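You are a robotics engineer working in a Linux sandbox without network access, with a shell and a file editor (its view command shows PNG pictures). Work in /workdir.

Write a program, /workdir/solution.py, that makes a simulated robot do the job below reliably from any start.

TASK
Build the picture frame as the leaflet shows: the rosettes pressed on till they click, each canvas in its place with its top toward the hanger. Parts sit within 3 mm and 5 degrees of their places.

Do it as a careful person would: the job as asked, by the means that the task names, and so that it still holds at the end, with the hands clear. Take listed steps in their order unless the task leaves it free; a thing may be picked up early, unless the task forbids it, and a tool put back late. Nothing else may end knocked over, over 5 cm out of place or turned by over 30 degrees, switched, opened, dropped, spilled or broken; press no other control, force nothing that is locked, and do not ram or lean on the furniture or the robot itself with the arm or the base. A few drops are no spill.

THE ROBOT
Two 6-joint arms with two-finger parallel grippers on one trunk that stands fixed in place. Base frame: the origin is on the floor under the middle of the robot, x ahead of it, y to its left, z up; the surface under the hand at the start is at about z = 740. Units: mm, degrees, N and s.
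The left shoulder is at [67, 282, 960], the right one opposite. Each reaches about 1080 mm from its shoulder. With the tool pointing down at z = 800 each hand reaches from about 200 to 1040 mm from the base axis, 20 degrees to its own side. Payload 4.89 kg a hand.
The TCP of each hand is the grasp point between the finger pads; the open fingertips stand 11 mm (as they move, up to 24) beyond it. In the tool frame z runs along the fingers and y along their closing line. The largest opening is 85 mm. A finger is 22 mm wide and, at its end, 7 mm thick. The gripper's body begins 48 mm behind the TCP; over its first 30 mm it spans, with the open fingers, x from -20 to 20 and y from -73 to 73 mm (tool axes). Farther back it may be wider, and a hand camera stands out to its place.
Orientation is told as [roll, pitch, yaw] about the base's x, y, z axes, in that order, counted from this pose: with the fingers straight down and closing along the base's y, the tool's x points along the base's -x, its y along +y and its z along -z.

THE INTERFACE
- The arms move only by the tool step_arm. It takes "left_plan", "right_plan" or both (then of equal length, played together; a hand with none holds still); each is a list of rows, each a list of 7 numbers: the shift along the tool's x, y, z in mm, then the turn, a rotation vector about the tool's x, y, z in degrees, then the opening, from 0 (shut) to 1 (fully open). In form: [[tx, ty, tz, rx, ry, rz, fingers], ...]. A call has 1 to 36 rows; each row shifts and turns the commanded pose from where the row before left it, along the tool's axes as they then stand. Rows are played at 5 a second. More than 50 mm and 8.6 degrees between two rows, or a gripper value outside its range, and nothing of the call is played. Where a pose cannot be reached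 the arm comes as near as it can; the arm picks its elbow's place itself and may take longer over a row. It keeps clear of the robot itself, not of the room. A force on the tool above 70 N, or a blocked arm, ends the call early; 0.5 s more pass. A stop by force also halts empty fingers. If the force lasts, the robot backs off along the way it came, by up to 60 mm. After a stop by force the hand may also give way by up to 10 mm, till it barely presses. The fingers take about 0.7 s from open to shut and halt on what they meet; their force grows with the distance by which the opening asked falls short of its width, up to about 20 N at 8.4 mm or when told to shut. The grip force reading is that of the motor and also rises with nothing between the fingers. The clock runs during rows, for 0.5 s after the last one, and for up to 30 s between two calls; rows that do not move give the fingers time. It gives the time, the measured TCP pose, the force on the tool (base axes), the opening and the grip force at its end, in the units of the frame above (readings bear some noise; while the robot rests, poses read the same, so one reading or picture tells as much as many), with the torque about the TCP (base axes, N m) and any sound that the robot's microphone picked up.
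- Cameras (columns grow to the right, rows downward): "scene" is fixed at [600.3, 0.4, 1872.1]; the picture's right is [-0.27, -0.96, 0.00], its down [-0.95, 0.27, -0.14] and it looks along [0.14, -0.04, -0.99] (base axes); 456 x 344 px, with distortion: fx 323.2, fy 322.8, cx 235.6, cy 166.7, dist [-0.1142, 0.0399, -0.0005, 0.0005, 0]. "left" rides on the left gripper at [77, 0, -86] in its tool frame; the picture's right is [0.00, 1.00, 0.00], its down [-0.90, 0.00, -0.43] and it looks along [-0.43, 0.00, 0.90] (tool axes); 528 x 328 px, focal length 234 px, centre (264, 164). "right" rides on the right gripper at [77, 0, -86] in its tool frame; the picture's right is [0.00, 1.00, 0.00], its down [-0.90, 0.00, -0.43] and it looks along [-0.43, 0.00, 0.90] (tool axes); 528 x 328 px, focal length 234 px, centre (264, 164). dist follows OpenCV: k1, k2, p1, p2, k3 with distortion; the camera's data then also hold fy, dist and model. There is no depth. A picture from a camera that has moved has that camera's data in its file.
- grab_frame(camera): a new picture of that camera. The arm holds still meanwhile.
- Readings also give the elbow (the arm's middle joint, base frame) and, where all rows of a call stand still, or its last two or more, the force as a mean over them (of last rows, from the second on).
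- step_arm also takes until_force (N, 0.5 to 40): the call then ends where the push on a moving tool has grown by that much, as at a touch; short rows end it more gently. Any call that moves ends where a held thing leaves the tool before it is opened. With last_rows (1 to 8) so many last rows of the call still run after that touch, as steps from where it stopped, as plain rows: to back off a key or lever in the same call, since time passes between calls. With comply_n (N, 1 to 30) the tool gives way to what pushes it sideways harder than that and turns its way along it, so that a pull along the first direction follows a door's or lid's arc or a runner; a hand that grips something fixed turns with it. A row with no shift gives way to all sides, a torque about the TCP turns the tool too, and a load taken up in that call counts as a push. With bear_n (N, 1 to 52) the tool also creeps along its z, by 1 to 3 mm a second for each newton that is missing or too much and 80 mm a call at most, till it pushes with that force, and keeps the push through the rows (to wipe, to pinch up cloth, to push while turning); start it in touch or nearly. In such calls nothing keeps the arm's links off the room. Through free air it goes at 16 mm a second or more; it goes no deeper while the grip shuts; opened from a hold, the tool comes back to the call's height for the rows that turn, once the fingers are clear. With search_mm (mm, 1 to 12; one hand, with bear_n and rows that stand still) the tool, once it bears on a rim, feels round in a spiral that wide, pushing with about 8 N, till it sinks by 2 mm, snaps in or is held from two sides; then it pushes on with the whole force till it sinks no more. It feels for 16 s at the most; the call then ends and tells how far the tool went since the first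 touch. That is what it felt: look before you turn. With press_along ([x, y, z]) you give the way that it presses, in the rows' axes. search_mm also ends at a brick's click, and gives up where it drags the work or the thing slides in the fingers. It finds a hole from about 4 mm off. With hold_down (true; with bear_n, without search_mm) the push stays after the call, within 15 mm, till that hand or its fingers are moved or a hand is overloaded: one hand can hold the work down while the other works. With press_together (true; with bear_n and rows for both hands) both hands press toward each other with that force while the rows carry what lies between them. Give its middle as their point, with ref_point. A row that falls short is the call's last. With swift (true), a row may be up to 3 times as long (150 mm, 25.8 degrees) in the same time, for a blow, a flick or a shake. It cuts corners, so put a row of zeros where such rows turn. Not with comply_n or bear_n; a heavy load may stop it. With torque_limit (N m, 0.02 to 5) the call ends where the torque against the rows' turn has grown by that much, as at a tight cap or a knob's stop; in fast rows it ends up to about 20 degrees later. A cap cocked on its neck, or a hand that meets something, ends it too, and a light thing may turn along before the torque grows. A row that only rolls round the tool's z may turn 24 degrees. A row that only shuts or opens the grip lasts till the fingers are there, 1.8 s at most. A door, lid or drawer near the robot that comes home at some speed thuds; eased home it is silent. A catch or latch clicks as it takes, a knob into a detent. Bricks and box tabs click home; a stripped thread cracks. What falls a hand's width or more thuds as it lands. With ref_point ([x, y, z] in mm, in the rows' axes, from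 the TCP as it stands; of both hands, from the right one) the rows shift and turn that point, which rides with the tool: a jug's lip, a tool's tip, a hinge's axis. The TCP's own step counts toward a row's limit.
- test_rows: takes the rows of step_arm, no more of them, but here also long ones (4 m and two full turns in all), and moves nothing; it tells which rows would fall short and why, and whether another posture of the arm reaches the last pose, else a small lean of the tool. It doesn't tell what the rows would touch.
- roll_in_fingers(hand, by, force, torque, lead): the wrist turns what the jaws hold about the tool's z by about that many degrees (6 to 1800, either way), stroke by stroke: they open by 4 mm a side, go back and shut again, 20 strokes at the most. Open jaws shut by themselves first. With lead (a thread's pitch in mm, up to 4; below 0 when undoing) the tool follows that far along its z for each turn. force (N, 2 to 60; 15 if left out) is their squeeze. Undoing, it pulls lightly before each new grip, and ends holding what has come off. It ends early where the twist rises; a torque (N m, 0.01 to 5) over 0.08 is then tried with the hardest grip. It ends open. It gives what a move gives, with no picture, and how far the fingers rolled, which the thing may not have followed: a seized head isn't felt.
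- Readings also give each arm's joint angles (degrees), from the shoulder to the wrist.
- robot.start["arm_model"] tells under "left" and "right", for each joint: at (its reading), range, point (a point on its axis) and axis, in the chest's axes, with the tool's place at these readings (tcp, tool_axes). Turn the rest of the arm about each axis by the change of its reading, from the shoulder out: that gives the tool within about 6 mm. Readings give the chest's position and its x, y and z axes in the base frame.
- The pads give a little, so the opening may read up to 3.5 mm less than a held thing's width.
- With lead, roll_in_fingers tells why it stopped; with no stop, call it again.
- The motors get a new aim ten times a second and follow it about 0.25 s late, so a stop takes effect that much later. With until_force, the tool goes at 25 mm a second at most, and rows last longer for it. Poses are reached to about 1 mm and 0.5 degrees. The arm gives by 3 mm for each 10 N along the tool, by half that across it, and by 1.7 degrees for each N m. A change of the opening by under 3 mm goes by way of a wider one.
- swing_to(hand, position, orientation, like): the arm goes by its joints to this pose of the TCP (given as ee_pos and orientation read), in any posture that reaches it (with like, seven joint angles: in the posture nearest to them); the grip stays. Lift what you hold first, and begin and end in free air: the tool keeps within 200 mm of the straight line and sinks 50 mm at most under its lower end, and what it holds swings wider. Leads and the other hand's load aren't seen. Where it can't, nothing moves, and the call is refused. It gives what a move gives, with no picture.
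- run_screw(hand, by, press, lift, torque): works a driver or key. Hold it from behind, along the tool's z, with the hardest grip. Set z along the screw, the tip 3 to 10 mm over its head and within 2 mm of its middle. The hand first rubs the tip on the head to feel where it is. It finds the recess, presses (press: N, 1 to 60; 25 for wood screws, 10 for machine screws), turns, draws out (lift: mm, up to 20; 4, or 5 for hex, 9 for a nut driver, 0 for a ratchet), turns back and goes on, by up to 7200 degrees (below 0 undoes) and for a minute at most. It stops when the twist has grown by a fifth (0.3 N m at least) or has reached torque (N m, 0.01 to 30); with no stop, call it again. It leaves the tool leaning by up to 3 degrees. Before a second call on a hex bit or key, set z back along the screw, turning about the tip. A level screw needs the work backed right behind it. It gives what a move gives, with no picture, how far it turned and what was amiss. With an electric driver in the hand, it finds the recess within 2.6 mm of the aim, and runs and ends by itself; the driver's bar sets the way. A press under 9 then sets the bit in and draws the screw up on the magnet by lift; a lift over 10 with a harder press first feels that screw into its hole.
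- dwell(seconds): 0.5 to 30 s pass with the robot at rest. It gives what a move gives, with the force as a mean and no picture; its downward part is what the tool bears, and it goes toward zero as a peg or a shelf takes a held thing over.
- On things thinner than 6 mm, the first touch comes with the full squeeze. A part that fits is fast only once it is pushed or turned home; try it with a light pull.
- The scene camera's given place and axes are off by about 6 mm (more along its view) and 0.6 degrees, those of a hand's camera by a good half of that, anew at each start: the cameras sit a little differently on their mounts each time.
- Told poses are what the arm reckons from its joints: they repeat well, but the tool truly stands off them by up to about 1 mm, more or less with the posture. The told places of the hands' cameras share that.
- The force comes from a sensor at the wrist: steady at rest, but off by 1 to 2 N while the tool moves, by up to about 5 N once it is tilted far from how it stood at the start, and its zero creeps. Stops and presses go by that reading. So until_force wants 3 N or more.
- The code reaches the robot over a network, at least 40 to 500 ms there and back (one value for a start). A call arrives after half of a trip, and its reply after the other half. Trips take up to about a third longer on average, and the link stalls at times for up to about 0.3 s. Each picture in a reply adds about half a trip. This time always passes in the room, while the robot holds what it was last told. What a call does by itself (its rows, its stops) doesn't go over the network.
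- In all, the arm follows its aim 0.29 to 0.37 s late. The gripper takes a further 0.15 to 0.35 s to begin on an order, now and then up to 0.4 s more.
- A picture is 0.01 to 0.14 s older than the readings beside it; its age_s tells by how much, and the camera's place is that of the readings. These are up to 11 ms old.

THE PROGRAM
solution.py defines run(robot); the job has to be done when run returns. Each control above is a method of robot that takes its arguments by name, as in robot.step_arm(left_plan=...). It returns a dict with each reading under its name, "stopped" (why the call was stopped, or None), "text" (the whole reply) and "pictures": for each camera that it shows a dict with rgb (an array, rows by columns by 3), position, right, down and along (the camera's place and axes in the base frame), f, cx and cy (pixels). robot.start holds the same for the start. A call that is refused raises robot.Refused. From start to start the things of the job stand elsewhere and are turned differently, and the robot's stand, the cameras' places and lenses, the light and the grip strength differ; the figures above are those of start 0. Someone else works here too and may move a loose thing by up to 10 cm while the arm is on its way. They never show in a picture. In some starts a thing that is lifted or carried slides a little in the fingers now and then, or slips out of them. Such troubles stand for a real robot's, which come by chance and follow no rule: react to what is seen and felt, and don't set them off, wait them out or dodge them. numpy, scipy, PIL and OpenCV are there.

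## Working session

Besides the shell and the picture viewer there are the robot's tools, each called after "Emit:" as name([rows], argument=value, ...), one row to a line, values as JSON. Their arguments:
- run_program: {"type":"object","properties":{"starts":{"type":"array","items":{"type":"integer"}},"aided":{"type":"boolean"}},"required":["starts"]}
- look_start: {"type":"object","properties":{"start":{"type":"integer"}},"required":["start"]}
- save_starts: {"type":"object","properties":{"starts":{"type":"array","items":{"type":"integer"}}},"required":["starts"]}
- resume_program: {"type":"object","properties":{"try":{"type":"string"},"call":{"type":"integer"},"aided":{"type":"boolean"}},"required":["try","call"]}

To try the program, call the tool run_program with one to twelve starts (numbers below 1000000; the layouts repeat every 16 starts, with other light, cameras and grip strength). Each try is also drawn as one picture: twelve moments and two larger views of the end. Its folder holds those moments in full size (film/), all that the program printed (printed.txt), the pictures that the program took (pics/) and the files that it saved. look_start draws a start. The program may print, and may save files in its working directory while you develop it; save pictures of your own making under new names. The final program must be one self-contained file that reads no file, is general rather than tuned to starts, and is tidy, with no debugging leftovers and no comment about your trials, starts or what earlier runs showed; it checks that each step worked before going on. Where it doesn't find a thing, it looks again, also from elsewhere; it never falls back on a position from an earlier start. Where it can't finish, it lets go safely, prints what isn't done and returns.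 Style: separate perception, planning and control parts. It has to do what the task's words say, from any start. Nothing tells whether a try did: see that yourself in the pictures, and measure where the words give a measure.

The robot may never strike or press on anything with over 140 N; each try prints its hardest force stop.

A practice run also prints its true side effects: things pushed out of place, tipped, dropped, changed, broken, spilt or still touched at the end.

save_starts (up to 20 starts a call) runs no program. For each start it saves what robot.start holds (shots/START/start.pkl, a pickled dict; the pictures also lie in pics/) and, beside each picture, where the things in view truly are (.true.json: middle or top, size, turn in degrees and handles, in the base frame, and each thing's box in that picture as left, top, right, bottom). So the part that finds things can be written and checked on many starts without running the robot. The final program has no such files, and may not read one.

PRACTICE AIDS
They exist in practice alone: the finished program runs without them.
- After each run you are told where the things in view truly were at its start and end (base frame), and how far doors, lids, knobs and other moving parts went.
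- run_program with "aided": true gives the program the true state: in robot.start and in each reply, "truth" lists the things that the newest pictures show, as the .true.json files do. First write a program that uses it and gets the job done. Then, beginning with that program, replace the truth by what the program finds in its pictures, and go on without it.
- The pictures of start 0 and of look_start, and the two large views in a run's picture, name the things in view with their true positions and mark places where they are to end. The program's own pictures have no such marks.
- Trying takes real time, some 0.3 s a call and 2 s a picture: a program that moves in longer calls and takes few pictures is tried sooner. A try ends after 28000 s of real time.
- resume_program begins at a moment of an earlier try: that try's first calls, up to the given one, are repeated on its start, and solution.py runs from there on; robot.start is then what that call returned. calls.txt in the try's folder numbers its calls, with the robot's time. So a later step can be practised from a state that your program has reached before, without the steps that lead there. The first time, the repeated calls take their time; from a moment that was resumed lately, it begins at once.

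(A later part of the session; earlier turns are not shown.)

View /workdir/tmp/ends.png

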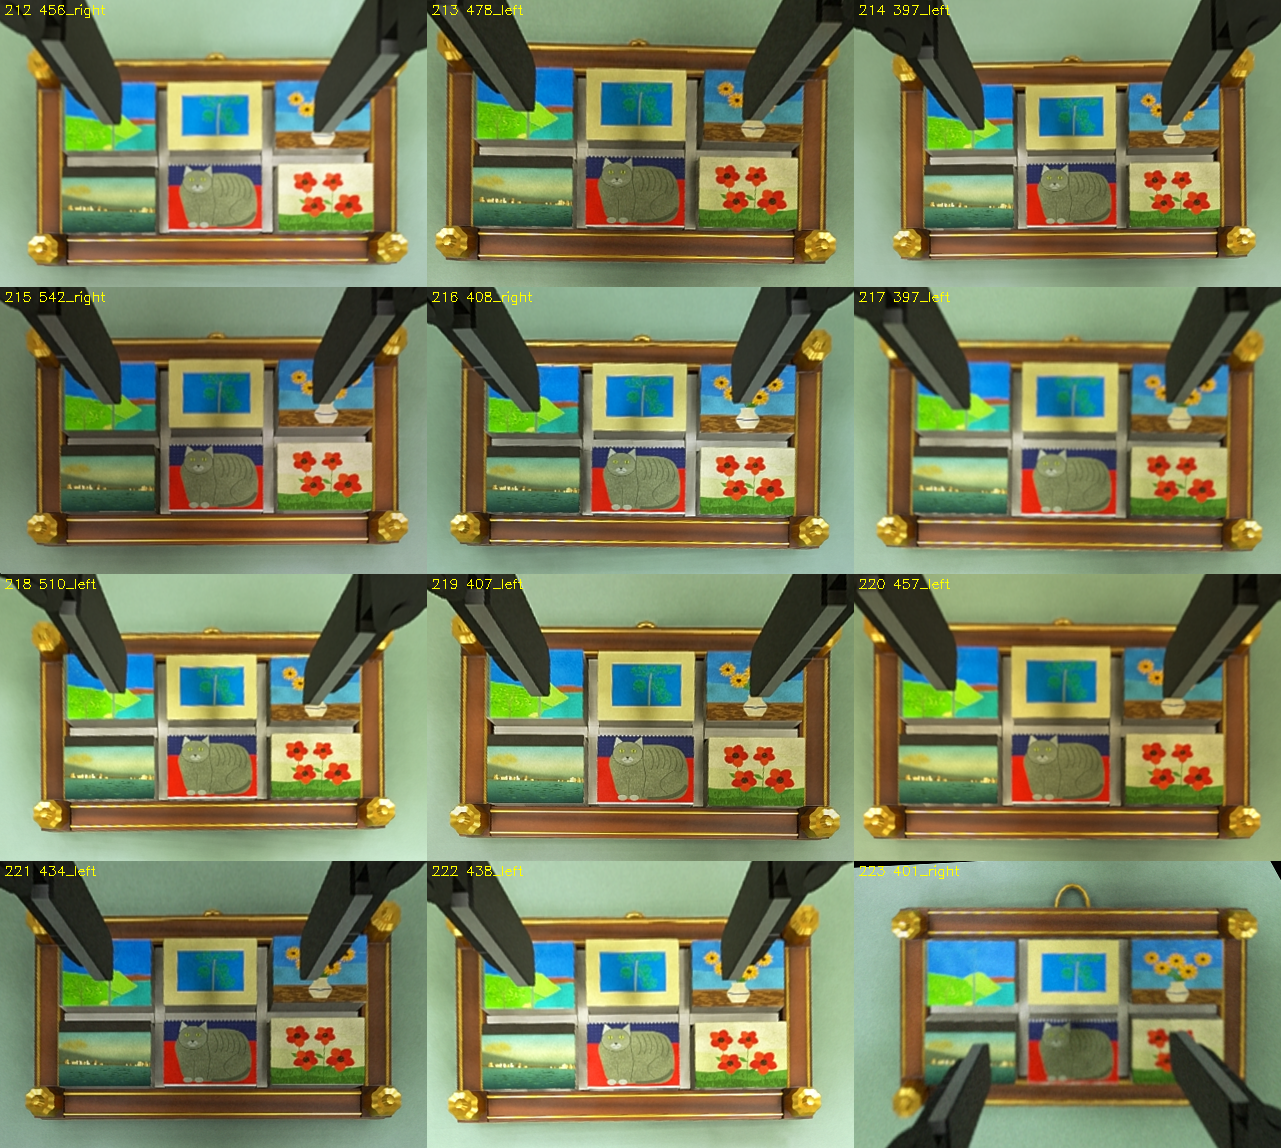

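View /workdir/runs/027_start218/film.png

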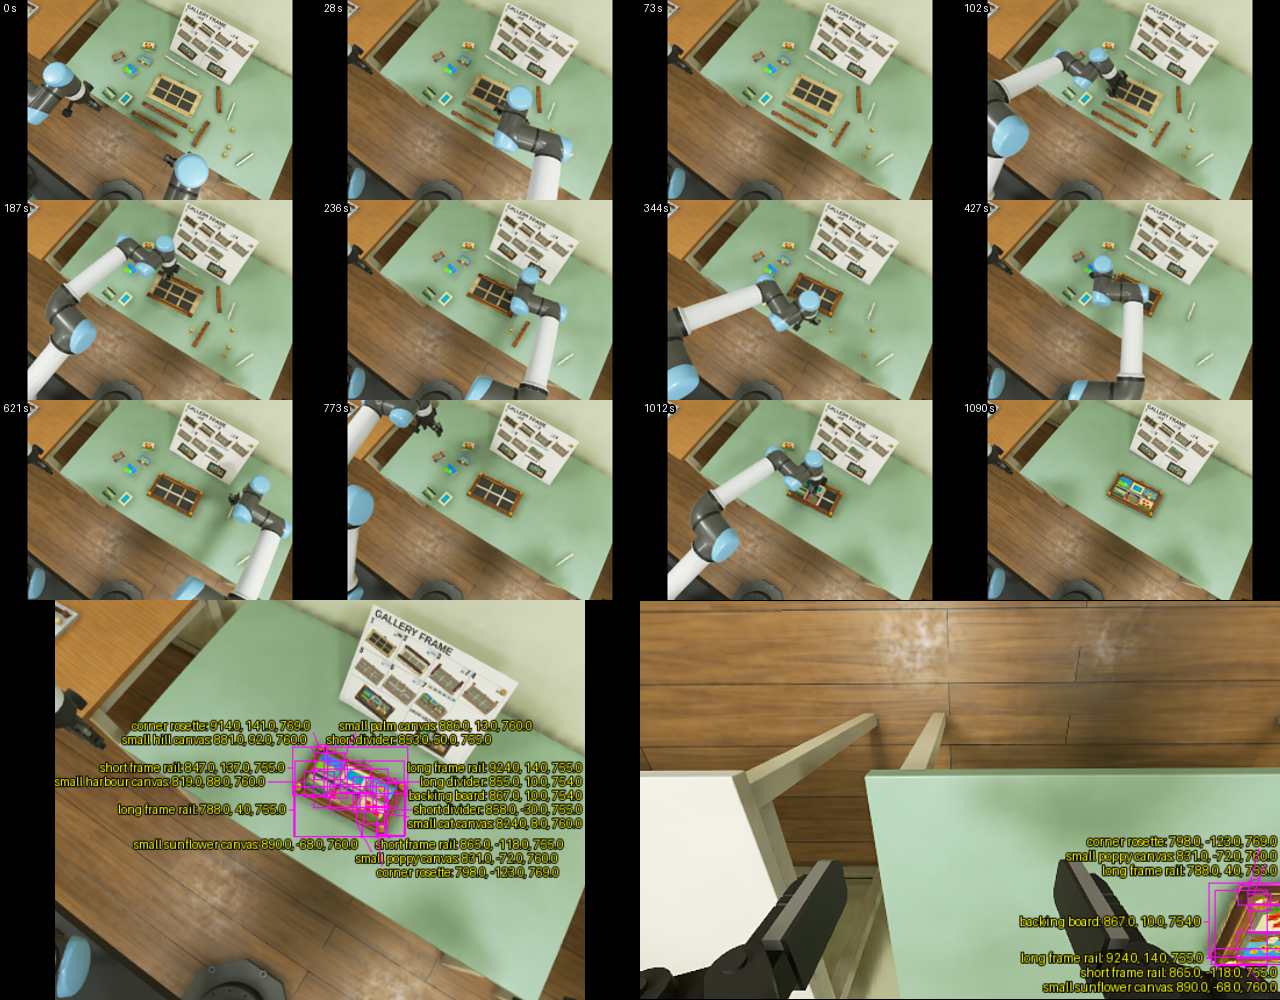

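View /workdir/runs/027_start213/film.png

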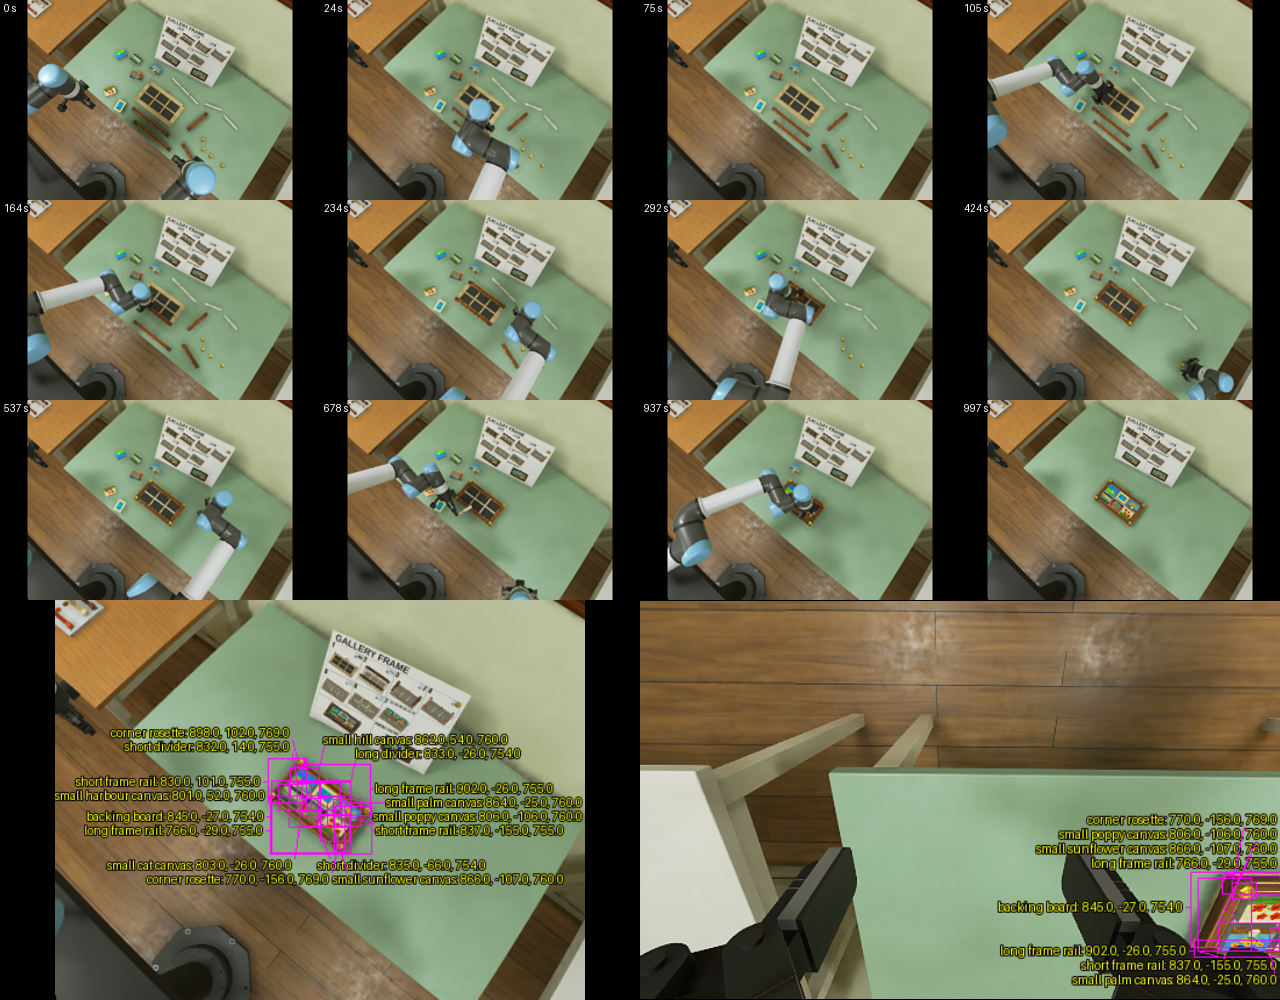

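```bash
cd /workdir && cat src/f_job.py
```

```text
# ======================================================================================
# The job
# ======================================================================================

SURVEY_TARGETS = ((790, 430), (790, 130), (980, 130), (980, 430))
SURVEY_VIEWS = ((345, 0), (320, 25), (330, -25))            # span and yaw, in turn
CALIBRATION_VIEWS = ((220, 0, 0), (160, 50, 0), (160, 95, 0), (160, 135, 0), (160, 0, -30), (160, -45, 0),
                     (160, -90, -25), (160, -135, 0))     # span, yaw and pitch
SEARCH_VIEWS = ((320, 0), (240, 100), (240, -100))          # span and yaw
CLOSE_VIEWS = ((170, 0), (170, 100), (170, -100))
LEAST_SUPPORT = 0.42
PATIENCE = 16       # so many carries or searches in a row may fail to add a part to the frame


class Eyes:
    """Takes the hands round for pictures and keeps the layout up to date."""

    def __init__(self, hands):
        self.hands = hands
        self.layout = None
        self.survey_views = itertools.cycle(SURVEY_VIEWS)

    def views_from(self, hand, viewpoints):
        views = []
        for tool in viewpoints:
            if tool is not None:
                hand.travel(tool, MAX_OPENING)
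                views.append(hand.look())
        return views

    def views_round(self, hand, place, spans_and_yaws):
        target = np.r_[place[:2, 3], TABLE_Z]
        return self.views_from(hand, [hand.arm.viewpoint(target, span, yaw * hand.arm.side)
                                      for span, yaw in spans_and_yaws])

    def survey(self):
        """Pictures of the whole table, from other places than the last time."""
        views, (span, yaw) = [], next(self.survey_views)
        for name in ("left", "right"):
            hand = self.hands.use(name)
            targets = [np.array([x, y * hand.arm.side, TABLE_Z]) for x, y in SURVEY_TARGETS]
            views += self.views_from(hand, [hand.arm.viewpoint(target, span, yaw) for target in targets])
        return views

    def find_board(self, views, table_map):
        """Finds the board and its hanger, and learns from it how the cameras sit. Returns its pose."""
        found = detect(table_map, views, {BOARD: 1}, table_map.top)
        if not found:
            raise Setback("the board is not to be seen")
        board, close_views = found[0].place, []
        for name in ("right", "left"):
            hand = self.hands.use(name)
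            target = board[:3, 3] + (-30, 50 * hand.arm.side, 0)
            own_views = self.views_from(hand, [hand.arm.viewpoint(target, span, yaw * hand.arm.side, pitch)
                                               for span, yaw, pitch in CALIBRATION_VIEWS])
            board = calibrate(own_views, board)
            if board is None:
                raise Setback(f"the {name} camera's views of the board do not agree")
            close_views += own_views
        hanger = hanger_side(close_views, board)
        if abs(hanger) < 0.1:
            raise Setback("the hanger is not to be seen")
        return board @ level(0, 0, 0, 0 if hanger > 0 else 180)

    def get_ready(self):
        views = self.survey()
        rough_map = TableMap(views)
        for hand in self.hands:
            hand.arm.leaflet = rough_map.leaflet
        self.layout = Layout(self.find_board(views, rough_map), TableMap(views))
        self.look_for_parts(views, self.layout.table_map)
        for part in self.layout.loose:
            part.doubtful = False

    # ---- loose parts -------------------------------------------------------------------

    def search(self, views, bodies):
        return Search(views, bodies, self.layout.table_map)

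    def look_for_parts(self, views, table_map, least_support=0.0):
        """Looks for the missing parts on the table, and forgets those that neither show nor lie under another."""
        layout, unseen = self.layout, []
        if layout.loose:
            search = self.search(views, layout.frame())
            unseen = [part for part in layout.loose if search.presence(part.kind, part.place) < -0.15]
            layout.loose = [part for part in layout.loose if part not in unseen]
        region = table_map.seen & layout.table_map.lookup(layout.table_map.top, table_map.points)
        layout.loose += detect(table_map, views, layout.missing(), region, [Part(BOARD, layout.board), *layout.loose],
                               least_support)
        for part in unseen:
            if layout.missing()[part.kind.upright] and any(other.covers(part) for other in layout.loose):
                layout.loose.append(part)

    def look_for_strays(self, views, place, reach):
        """Looks for the missing parts of the present step in any pose, also on top of other things."""
        layout = self.layout
        for kind in {slot.kind for slot in layout.open_slots()} & set(layout.missing()):
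            middles = layout.table_map.space_round(place, reach)
            layout.loose += best_of(self.search(views, layout.bodies()).strays(kind, middles), 0.3)

    def examine(self, part):
        """Looks closely at a part that may have fallen over."""
        layout = self.layout
        hand = self.hands.use("left" if part.place[1, 3] > 0 else "right")
        views = self.views_round(hand, part.place, CLOSE_VIEWS)
        layout.loose.remove(part)
        if views:
            search = self.search(views, layout.bodies())
            fits = [search.lie_of(part)]
            if fits[0].score < 0.7:
                fits += search.strays(part.kind.upright, layout.table_map.space_round(part.place, 50))
            layout.loose += [replace(fit, doubtful=False) for fit in best_of(fits, LEAST_SUPPORT)]

    def look_near(self, hand, place):
        """Looks afresh round a place, and from more sides as long as something is missing."""
        views = []
        for span_and_yaw in SEARCH_VIEWS:
            views += self.views_round(hand, place, [span_and_yaw])
            if views:
                self.look_for_parts(views, TableMap.around(views, place), 0.55)
                if not self.layout.missing():
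                    return
        if views:
            for slot in self.layout.open_slots():
                if self.layout.missing()[slot.kind] and slot.kind is not ROSETTE:
                    self.sees_in_place(views, slot)
            self.look_for_strays(views, place, 200)

    def look_everywhere(self):
        views = self.survey()
        self.look_for_parts(views, TableMap(views))
        if self.layout.missing():
            self.look_near(self.hands.active, self.layout.board)
            self.look_for_strays(views, self.layout.board, 750)

    def sight_part(self, hand, part, shift):
        """Checks that a part lies where it was, and refines its place."""
        view, others = hand.look(), self.layout.near(part.place, without=part)
        place, support = fit_lying([view], part, others, shift)
        if support < LEAST_SUPPORT or self.search([view], others).presence(part.kind, place) < -0.05:
            self.layout.loose.remove(part)
            raise Setback(f"the {part.kind.name} is not where it was")
        part.place = place
        if part.kind.motif and motif_match(view, part.kind, place)[1] < -0.2:
            part.place = place @ level(0, 0, 0, 180)
            raise Setback(f"the {part.kind.name} lies the other way up")

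    def sight_load(self, hand, keen=True, occluders=()):
        """Looks how the load sits in the fingers. Returns the view."""
        hand.check_load()
        load, view = hand.load, hand.look()
        held, support = track_held(view, load.kind, load.held, keen, occluders)
        if support > 0.35:
            load.held = held
        return view

    # ---- the frame ---------------------------------------------------------------------

    def fit_board(self, views, board, occluders=(), shift=4.0):
        """The board's pose near a guess, and its support. Canvases have too much play to count."""
        bodies = shifted(self.layout.frame(), board @ inverse(self.layout.board))
        return fit_frame(views, [body for body in bodies if body[0].picture is None],
                         [*occluders, *(body for body in bodies if body[0].picture is not None)], shift)

    def sight_frame(self, views, occluders=()):
        """Refines where the frame stands."""
        layout = self.layout
        board, support = self.fit_board(views, layout.board, occluders)
        if support < 0.55:
            wide_board, wide_support = self.fit_board(views, layout.board, occluders, 12)
            if wide_support > max(0.55, support + 0.15):
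                board, support = wide_board, wide_support
        if support < 0.35:
            raise FrameLost("the board is not where it was")
        layout.board = board

    def sight_spine(self, view, occluders):
        """Refines where the long divider stands in its groove."""
        layout = self.layout
        place, support = fit_fitted([view], LONG_DIVIDER, layout.board @ layout.fitted[SPINE],
                                    [*occluders, *layout.frame(without=SPINE)], play=0.25)
        if support > 0.5:
            layout.fitted[SPINE] = inverse(layout.board) @ place

    def find_frame(self, hand):
        """Looks for the frame, as far as it is built, round the place where it was."""
        layout = self.layout
        views = self.views_round(hand, layout.board, ((345, 0), (345, 70)))
        table_map = TableMap.around(views, layout.board)
        kind = replace(BOARD, mounted=tuple((slot.kind.shape, place) for slot, place in layout.fitted.items()))
        guesses = [layout.board]
        for part in table_map.find(kind, table_map.seen, 1):
            swing = wrap(yaw_of(part.place) - yaw_of(layout.board), 180)
            guesses.append(level(*part.place[:3, 3], yaw_of(layout.board) + swing))
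        board, support = max((self.fit_board(views, guess, shift=10) for guess in guesses), key=lambda fit: fit[1])
        if support < LEAST_SUPPORT:
            raise FrameLost("the board is not to be seen")
        layout.board = board

    def sees_in_place(self, views, slot):
        """Whether the slot's part shows in it, the right way up. If so, it is noted as fitted."""
        layout, kind = self.layout, slot.kind
        others = layout.frame(without=slot)
        place, support = fit_fitted(views, kind, layout.seat(slot), others)
        if kind.motif:
            alike, upright = np.mean([motif_match(view, kind, place) for view in views], 0)
            seen = upright > 0 and support > (0.25 if alike > 0.7 else LEAST_SUPPORT)
        else:
            seen = support > LEAST_SUPPORT
        seen = (seen and distance(place, layout.board @ slot.seat) < 3.6
                and self.search(views, others).presence(kind, place) > 0)
        if seen:
            layout.fitted[slot] = inverse(layout.board) @ place
        return seen

    def check_slots(self, views, slots):
        """Strikes a part off the fitted ones if it does not show in its slot. A rosette's click is proof enough."""
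        for slot in slots:
            if not self.sees_in_place(views, slot) and slot.kind is not ROSETTE:
                del self.layout.fitted[slot]
                raise Setback(f"the {slot.label} does not show in its place")

    def inspect(self, hand):
        """A last look at the finished picture."""
        views = self.views_round(hand, self.layout.board, ((210, 0), (210, 100)))
        self.sight_frame(views)
        self.check_slots(views, STEPS[-1])


class Job:
    """Plans and carries until the frame is built."""

    def __init__(self, robot):
        self.hands = Hands(robot)
        self.eyes = Eyes(self.hands)
        self.planner = None
        self.done = False

    @property
    def layout(self):
        return self.eyes.layout

    # ---- one carry ---------------------------------------------------------------------

    def pick(self, hand, move):
        part, grip = move.part, move.grip
        hand.travel(raised(move.source @ grip.approach, APPROACH), grip.width + move.slack)
        self.eyes.sight_part(hand, part, 6)
        goal = move.source @ grip.approach
        hand.follow([raised(goal, 28)], stride=10)
        hand.follow([goal], stride=5, until_force=8)
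        self.eyes.sight_part(hand, part, 3)
        if abs(hand.tool[2, 3] - goal[2, 3]) > 2.5 or distance(hand.tool, move.source @ grip.approach) > 3.5:
            raise Setback(f"the fingers did not get round the {part.kind.name}")
        hand.set_opening(0)
        hand.load = Load.taken(part.kind, grip, inverse(hand.tool) @ move.source)
        self.layout.loose.remove(part)
        if not hand.is_holding:
            hand.let_go(move.slack)
            raise Setback(f"the fingers missed the {part.kind.name}")
        hand.rise(15)
        hand.check_load()

    def put_down(self, hand, spot):
        """Sets the load on the table. One that touches too early at two spots hangs askew, and is let go there."""
        kind = hand.load.kind
        hand.travel(raised(spot, CARRY_HEIGHT - TABLE_Z) @ inverse(hand.load.held))
        if not kind.righted:
            self.eyes.sight_load(hand)
        goal = spot @ inverse(hand.load.held)
        if not hand.follow([raised(goal, 25), raised(goal, 4)], stride=5, until_force=6):
            hand.lower(goal[2, 3] - 2)
        hand.check_load()
        if apply(hand.tool, hand_points(hand.load.width))[:, 2].min() > TABLE_Z + kind.size[2] + 2:
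            hand.load.early_touches += 1
            if hand.load.early_touches > 1:
                hand.let_go(WIDE_SLACK)
            raise Setback(f"the {kind.name} touches down too early")
        middle = apply(spot, (0, 0, kind.size[2] / 2))
        place = level(*middle[:2], TABLE_Z, yaw_of(spot))
        self.layout.loose.append(Part(kind, place, doubtful=not kind.upright.motif))
        hand.let_go(NARROW_SLACK)

    def put_back(self, hand, attitude=pose()):
        """Sets the load on the nearest free spot of the table."""
        spot = self.planner.resting_spot(hand.arm, hand.load, hand.tool, attitude)
        if spot is None:
            raise Setback(f"there is no room for the {hand.load.kind.name}")
        self.put_down(hand, spot)

    def turn_over(self, hand, grip):
        """Sets a fallen part down a turn nearer to upright."""
        kind = hand.load.kind
        if kind.upright is ROSETTE:
            self.put_back(hand, tipped(kind, grip))
        else:
            self.put_back(self.hands.hand_over(self.planner.handover(hand.arm, kind, grip)))

    def height_over_seat(self, hand, slot, points=None):
        """How high the load stands over its seat, at the pads or at the highest of some of its points."""
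        points = [hand.load.pinch] if points is None else points
        height = apply(inverse(self.layout.seat(slot)) @ hand.tool @ hand.load.held, points)[:, 2].max()
        return height - slot.kind.release_height

    def is_seated(self, hand, slot):
        """Whether the load has gone all the way down, at the pads and at its ends."""
        if self.height_over_seat(hand, slot) > 8:
            return False
        self.eyes.sight_load(hand, False, self.layout.frame())
        return (self.height_over_seat(hand, slot) < 2.3
                and self.height_over_seat(hand, slot, slot.kind.shape.corners[::2]) < 4.5)

    def slide_in(self, hand, slot, bottom):
        """Slides a divider that has caught on the edge of a pad into the groove beside it."""
        offset = (inverse(self.layout.board @ slot.seat) @ hand.tool @ hand.load.held)[1, 3]
        for shift in (-1.4, 2.6):
            if hand.is_holding and 1.0 < self.height_over_seat(hand, slot) < 4.8:
                hand.slide((shift if offset > 0 else -shift) * (hand.tool @ hand.load.held)[:3, 1])
                hand.lower(bottom)

    def set_in(self, hand, slot, aim):
        """One try to take the load straight down to its seat. Returns whether it is in."""
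        kind, seat = slot.kind, self.layout.seat(slot)
        goal = seat @ aim.best @ inverse(hand.load.held)
        if not self.planner.has_room(hand.arm, goal, hand.load.width):
            raise Setback(f"the {kind.name} sits badly in the fingers")
        entry, bottom = raised(goal, kind.entry_height + 3.5), goal[2, 3] - 2.5
        hand.clicked = False
        if hand.follow([entry], stride=5, until_force=8):
            return False
        hand.settle(entry, aim.play)
        hand.lower(bottom)
        aim.missed(*(inverse(seat) @ hand.tool @ hand.load.held)[:2, 3])
        if kind in (LONG_DIVIDER, SHORT_DIVIDER):
            self.slide_in(hand, slot, bottom)
        elif self.height_over_seat(hand, slot) > 3 and hand.is_holding and not hand.clicked:
            hand.feel_for_pegs()
        if kind is not ROSETTE:
            return self.is_seated(hand, slot)
        if not hand.clicked and hand.is_holding and self.height_over_seat(hand, slot) < 6:
            hand.lower(goal[2, 3] - 10, 25, stride=1)
        return hand.clicked

    def dip_in(self, hand, slot, attempt):
        """One try to take a canvas into its cell, corner first. Returns whether it is in."""
        paths = self.planner.dipping_paths(hand.arm, slot, hand.load)
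        if not paths:
            raise Setback(f"the {slot.kind.name} sits badly in the fingers")
        path = paths[attempt % len(paths)]
        if not hand.follow(path[:2], stride=5, swing=3, until_force=8):
            hand.follow(path[2:], stride=1.5, swing=2, until_force=10)
        return self.is_seated(hand, slot)

    def insert(self, hand, slot):
        """Takes the load to its slot and sets it in, with a fresh look after each miss."""
        kind, load, seat = slot.kind, hand.load, self.layout.seat(slot)
        hand.travel(raised(seat, CARRY_HEIGHT - seat[2, 3]) @ inverse(load.held))
        aim = Aim(0.5 if kind is SHORT_DIVIDER else 0.85)
        for attempt in range(10 if kind is SHORT_DIVIDER else 5):
            view = self.eyes.sight_load(hand)
            carried = [(kind.shape, view.tool @ load.held)]
            self.eyes.sight_frame([view], carried)
            if kind is SHORT_DIVIDER:
                self.eyes.sight_spine(view, carried)
            if self.dip_in(hand, slot, attempt) if kind.motif else self.set_in(hand, slot, aim):
                return
            hand.rise()
        raise Setback(f"the {slot.label} does not go in")

    def fit(self, hand, slot):
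        """Sets the load into its slot, lets go and checks it."""
        self.insert(hand, slot)
        hand.let_go(RELEASE_SLACK if slot.kind.motif else NARROW_SLACK)
        self.layout.fitted[slot] = inverse(self.layout.board) @ self.layout.seat(slot)
        view = hand.look()
        self.eyes.sight_frame([view])
        self.eyes.check_slots([view], [slot])

    def carry(self, move):
        hand = self.hands.use(move.arm.name)
        self.pick(hand, move)
        if move.slot:
            self.fit(hand, move.slot)
        elif move.spot is not None:
            self.put_down(hand, move.spot)
        else:
            self.turn_over(hand, move.grip)

    def drag(self, drag):
        """Draws a part or the frame along under the shut fingers."""
        hand, part = self.hands.use(drag.arm.name), drag.part
        hand.travel(raised(drag.tool, APPROACH), 0)
        if part:
            self.eyes.sight_part(hand, part, 6)
        else:
            self.eyes.sight_frame([hand.look()])
        hand.follow([raised(drag.tool, 8)], stride=5, until_force=6)
        if hand.lower(drag.tool[2, 3] - 4):
            raise Setback("the fingers found nothing to drag")
        hand.slide(drag.way)
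        hand.rise(30)
        if part:
            part.place, part.doubtful = pose(drag.way) @ part.place, True
        else:
            self.eyes.find_frame(hand)

    # ---- the whole ---------------------------------------------------------------------

    def empty(self, hand):
        """Lifts a hand clear and puts its load, if any, back on the table."""
        if not hand.is_holding:
            hand.load = None
        hand.rise()
        self.hands.use(hand.name)
        if hand.load:
            self.put_back(hand)

    def recover(self, setback):
        """Empties the hand and looks afresh at the place where things went wrong."""
        hand = self.hands.active
        place = hand.tool
        self.empty(hand)
        if self.planner:
            self.planner.shunned.append(place)
            if isinstance(setback, FrameLost):
                self.eyes.find_frame(hand)
            self.eyes.look_near(hand, place)

    def advance(self):
        """Does the next thing that has to be done."""
        if self.planner is None:
            self.eyes.get_ready()
            self.planner = Planner([hand.arm for hand in self.hands], self.layout)
        slots = self.layout.open_slots()
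        if not slots:
            self.eyes.inspect(self.hands.active)
            self.done = True
            return
        if any(self.layout.missing()[slot.kind] for slot in slots):
            self.eyes.look_everywhere()
            slots = self.layout.open_slots()
        for part in [part for part in self.layout.loose if part.doubtful]:
            self.eyes.examine(part)
        move = self.planner.next_move(slots)
        if isinstance(move, Drag):
            self.drag(move)
        elif move:
            self.carry(move)
        elif self.planner.shunned:
            self.planner.shunned.clear()
        elif slots:
            print("no way to fetch the", slots[0].label)
            self.layout.loose = [part for part in self.layout.loose if part.kind.upright is not slots[0].kind]

    def build(self):
        setback, most_fitted, fruitless = None, 0, 0
        while not self.done and fruitless < PATIENCE:
            try:
                if setback:
                    self.recover(setback)
                setback = None
                self.advance()
            except Setback as trouble:
                print(trouble)
                setback = trouble
            fitted = len(self.layout.fitted) if self.layout else 0
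            most_fitted, fruitless = max(most_fitted, fitted), 0 if fitted > most_fitted else fruitless + 1

    def finish(self):
        """Lets go of whatever is held, takes the hands clear and says what is not done."""
        hand = self.hands.active
        try:
            self.empty(hand)
        except Setback as trouble:
            print(trouble)
            if hand.load:
                hand.lower(TABLE_Z, stride=3)
                hand.let_go(NARROW_SLACK)
        self.hands.park()
        left = [slot.label for slot in SLOTS if not self.layout or slot not in self.layout.fitted]
        print("not done: " + ", ".join(left) if left else "the frame is built")


def run(robot):
    job = Job(robot)
    try:
        job.build()
    except Exception as error:
        print("the job was broken off:", repr(error))
    job.finish()
```

```bash
cd /workdir && cat > tmp/mont.py <<'P'
import sys,glob,os,cv2,numpy as np
d=sys.argv[1]; a,b=int(sys.argv[2]),int(sys.argv[3]); sc=float(sys.argv[4]); cols=int(sys.argv[5])
fs=[f for f in sorted(glob.glob(f'runs/{d}/pics/*.png')) if a<=int(os.path.basename(f)[:3])<=b and 'scene' not in f]
T=[]
for f in fs:
    im=cv2.resize(cv2.imread(f),None,fx=sc,fy=sc,interpolation=cv2.INTER_AREA if sc<1 else cv2.INTER_CUBIC); cv2.putText(im,os.path.basename(f)[:-4],(3,13),0,.45,(0,255,255),1); T.append(im)
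while len(T)%cols: T.append(0*T[0])
cv2.imwrite('tmp/a.png',np.vstack([np.hstack(T[i:i+cols]) for i in range(0,len(T),cols)])); print(len(fs))
P
awk '$2>470 && $2<900' runs/027_start218/calls.txt | awk '{printf "%s:%s:%s ", $1,$2,substr($4,1,4)} END{print ""}'; ls runs/027_start218/pics | grep png | tr '\n' ' '
```

```text
199:471.9:step 200:473.8:step 201:475.3:step 202:476.9:step 203:485.0:step 204:486.3:step 205:494.1:step 206:494.4:grab 207:498.4:step 208:498.6:grab 209:505.4:step 210:505.7:grab 211:515.8:step 212:523.9:step 213:524.1:grab 214:525.7:step 215:527.8:step 216:528.0:grab 217:529.8:step 218:531.4:step 219:538.2:step 220:538.4:grab 221:540.5:step 222:544.8:step 223:545.0:grab 224:546.9:step 225:548.4:step 226:548.6:grab 227:552.6:step 228:552.8:grab 229:555.7:step 230:556.0:grab 231:558.0:step 232:558.2:grab 233:561.0:step 234:561.3:grab 235:564.9:step 236:568.3:step 237:568.5:grab 238:572.2:step 239:572.4:grab 240:574.4:step 241:574.6:grab 242:578.3:step 243:578.6:grab 244:584.4:step 245:584.7:grab 246:589.5:step 247:589.7:grab 248:597.4:step 249:597.6:grab 250:620.8:step 251:621.1:grab 252:623.5:step 253:625.6:step 254:625.8:grab 255:627.6:step 256:629.3:step 257:631.9:step 258:632.2:grab 259:634.3:step 260:635.8:step 261:637.3:step 262:638.7:step 263:642.3:step 264:642.5:grab 265:644.2:step 266:644.5:grab 267:646.7:step 268:648.2:step 269:649.7:step 270:654.0:step 271:654.3:grab 272:655.9:step 273:657.4:step 274:657.6:grab 275:659.4:step 276:661.5:step 277:661.7:grab 278:666.2:step 279:666.5:grab 280:674.4:step 281:674.6:grab 282:687.9:step 283:689.9:step 284:690.2:grab 285:693.0:step 286:693.2:grab 287:695.2:step 288:695.4:grab 289:698.2:step 290:698.5:grab 291:701.7:step 292:704.2:step 293:704.4:grab 294:707.2:step 295:707.5:grab 296:709.5:step 297:709.7:grab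 298:712.7:step 299:712.9:grab 300:718.8:step 301:719.0:grab 302:723.8:step 303:724.1:grab 304:731.8:step 305:732.1:grab 306:761.2:step 307:764.1:step 308:764.4:grab 309:767.2:step 310:767.4:grab 311:769.6:step 312:769.8:grab 313:773.5:step 314:773.7:grab 315:777.1:step 316:779.1:step 317:779.4:grab 318:782.2:step 319:782.4:grab 320:784.4:step 321:784.7:grab 322:788.4:step 323:788.6:grab 324:794.7:step 325:795.0:grab 326:801.3:step 327:804.4:step 328:804.6:grab 329:808.3:step 330:808.5:grab 331:811.4:step 332:811.6:grab 333:815.4:step 334:815.6:grab 335:819.0:step 336:823.1:step 337:823.4:grab 338:826.4:step 339:826.6:grab 340:828.6:step 341:828.9:grab 342:831.6:step 343:831.9:grab 344:836.9:step 345:837.1:grab 346:841.1:step 347:841.4:grab 348:848.2:step 349:848.5:grab 350:854.8:step 351:855.1:grab 352:856.6:step 353:858.6:step 354:858.9:grab 355:860.7:step 356:862.4:step 357:869.7:step 358:870.0:grab 359:872.0:step 360:873.5:step 361:875.0:step 362:876.4:step 363:881.0:step 364:881.3:grab 365:883.0:step 366:884.4:step 367:884.7:grab 368:892.3:step 369:897.3:step 370:897.5:grab 371:899.1:step 
000_left.png 000_right.png 000_scene.png 004_left.png 006_left.png 009_left.png 011_left.png 015_right.png 018_right.png 020_right.png 023_right.png 026_right.png 028_right.png 031_right.png 033_right.png 036_right.png 038_right.png 041_right.png 043_right.png 048_left.png 050_left.png 053_left.png 055_left.png 058_left.png 060_left.png 063_left.png 065_left.png 068_left.png 071_left.png 076_left.png 085_left.png 088_left.png 091_left.png 094_left.png 099_left.png 103_left.png 107_left.png 111_right.png 114_right.png 119_right.png 124_right.png 128_right.png 132_left.png 135_left.png 140_left.png 145_left.png 148_left.png 152_right.png 155_right.png 159_right.png 167_right.png 172_left.png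 175_left.png 179_left.png 185_left.png 188_right.png 192_right.png 196_right.png 203_right.png 206_right.png 209_right.png 213_right.png 220_right.png 224_left.png 228_left.png 233_left.png 242_right.png 244_right.png 247_right.png 250_left.png 253_left.png 258_left.png 261_left.png 264_left.png 266_left.png 268_left.png 270_left.png 272_left.png 276_right.png 278_right.png 280_right.png 282_right.png 284_right.png 286_right.png 288_right.png 291_right.png 294_right.png 298_right.png 304_right.png 306_right.png 312_right.png 315_right.png 318_right.png 320_right.png 322_right.png 326_left.png 328_left.png 330_left.png 332_left.png 335_right.png 337_right.png 339_right.png 341_right.png 343_right.png 345_right.png 348_right.png 351_left.png 353_left.png 355_left.png 358_left.png 361_right.png 363_right.png 365_right.png 367_right.png 369_right.png 372_left.png 374_left.png 376_left.png 379_left.png 382_right.png 384_right.png 386_right.png 388_right.png 390_right.png 392_right.png 394_right.png 396_right.png 400_right.png 404_right.png 410_right.png 413_right.png 416_left.png 419_left.png 424_left.png 427_left.png 430_left.png 432_left.png 435_left.png 439_left.png 442_left.png 445_left.png 448_left.png 451_left.png 455_left.png 458_left.png 461_left.png 463_left.png 466_left.png 470_left.png 474_left.png 477_left.png 479_left.png 482_left.png 486_left.png 489_left.png 492_left.png 494_left.png 497_left.png 501_left.png 505_left.png 508_left.png 510_left.png 512_left.png 
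```

```bash
cd /workdir && python3 tmp/mont.py 027_start218 224 322 0.6 5
```

```text
32
```

View /workdir/tmp/a.png

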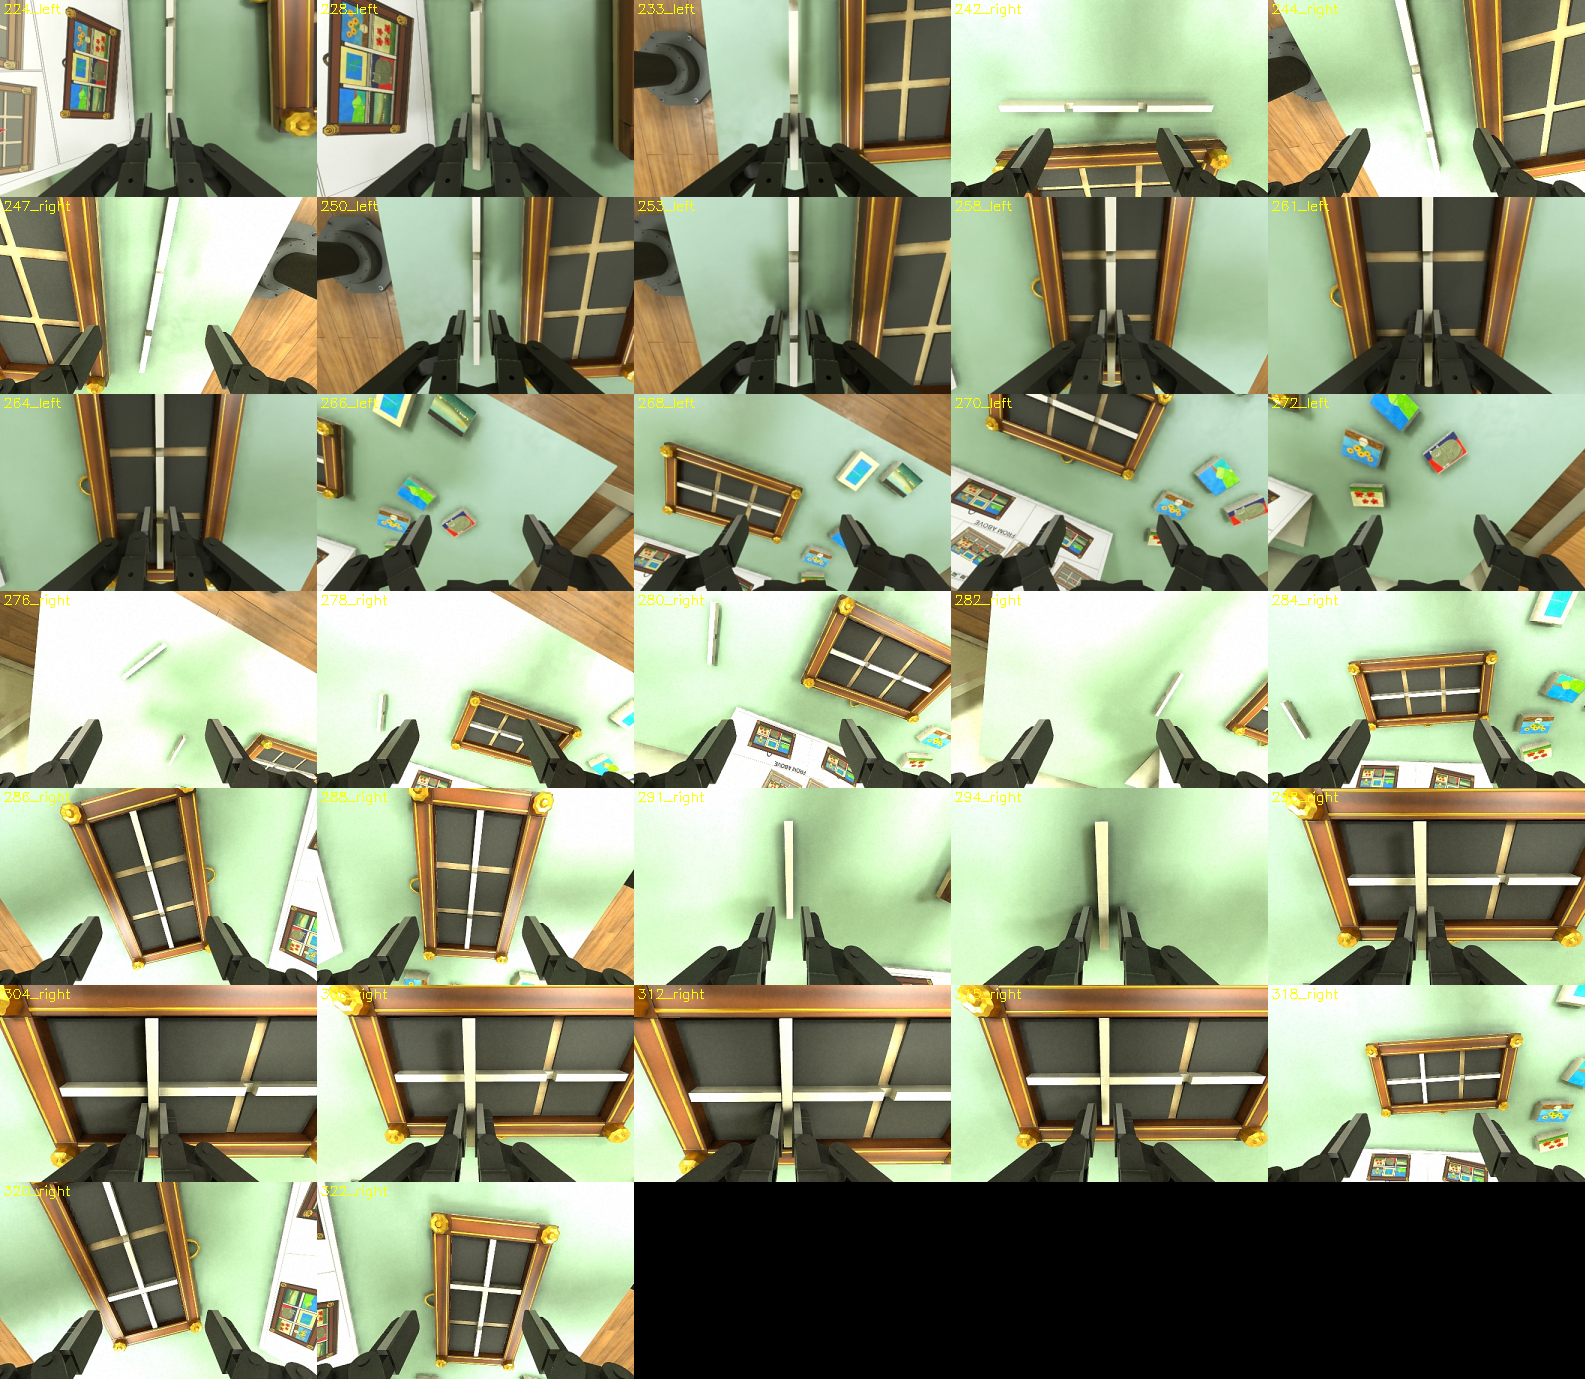

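```bash
cd /workdir && python3 tmp/mont.py 027_start218 326 413 0.6 5; cp tmp/a.png tmp/b.png; python3 tmp/mont.py 027_start218 0 50 0.6 5
```

```text
36
20
```

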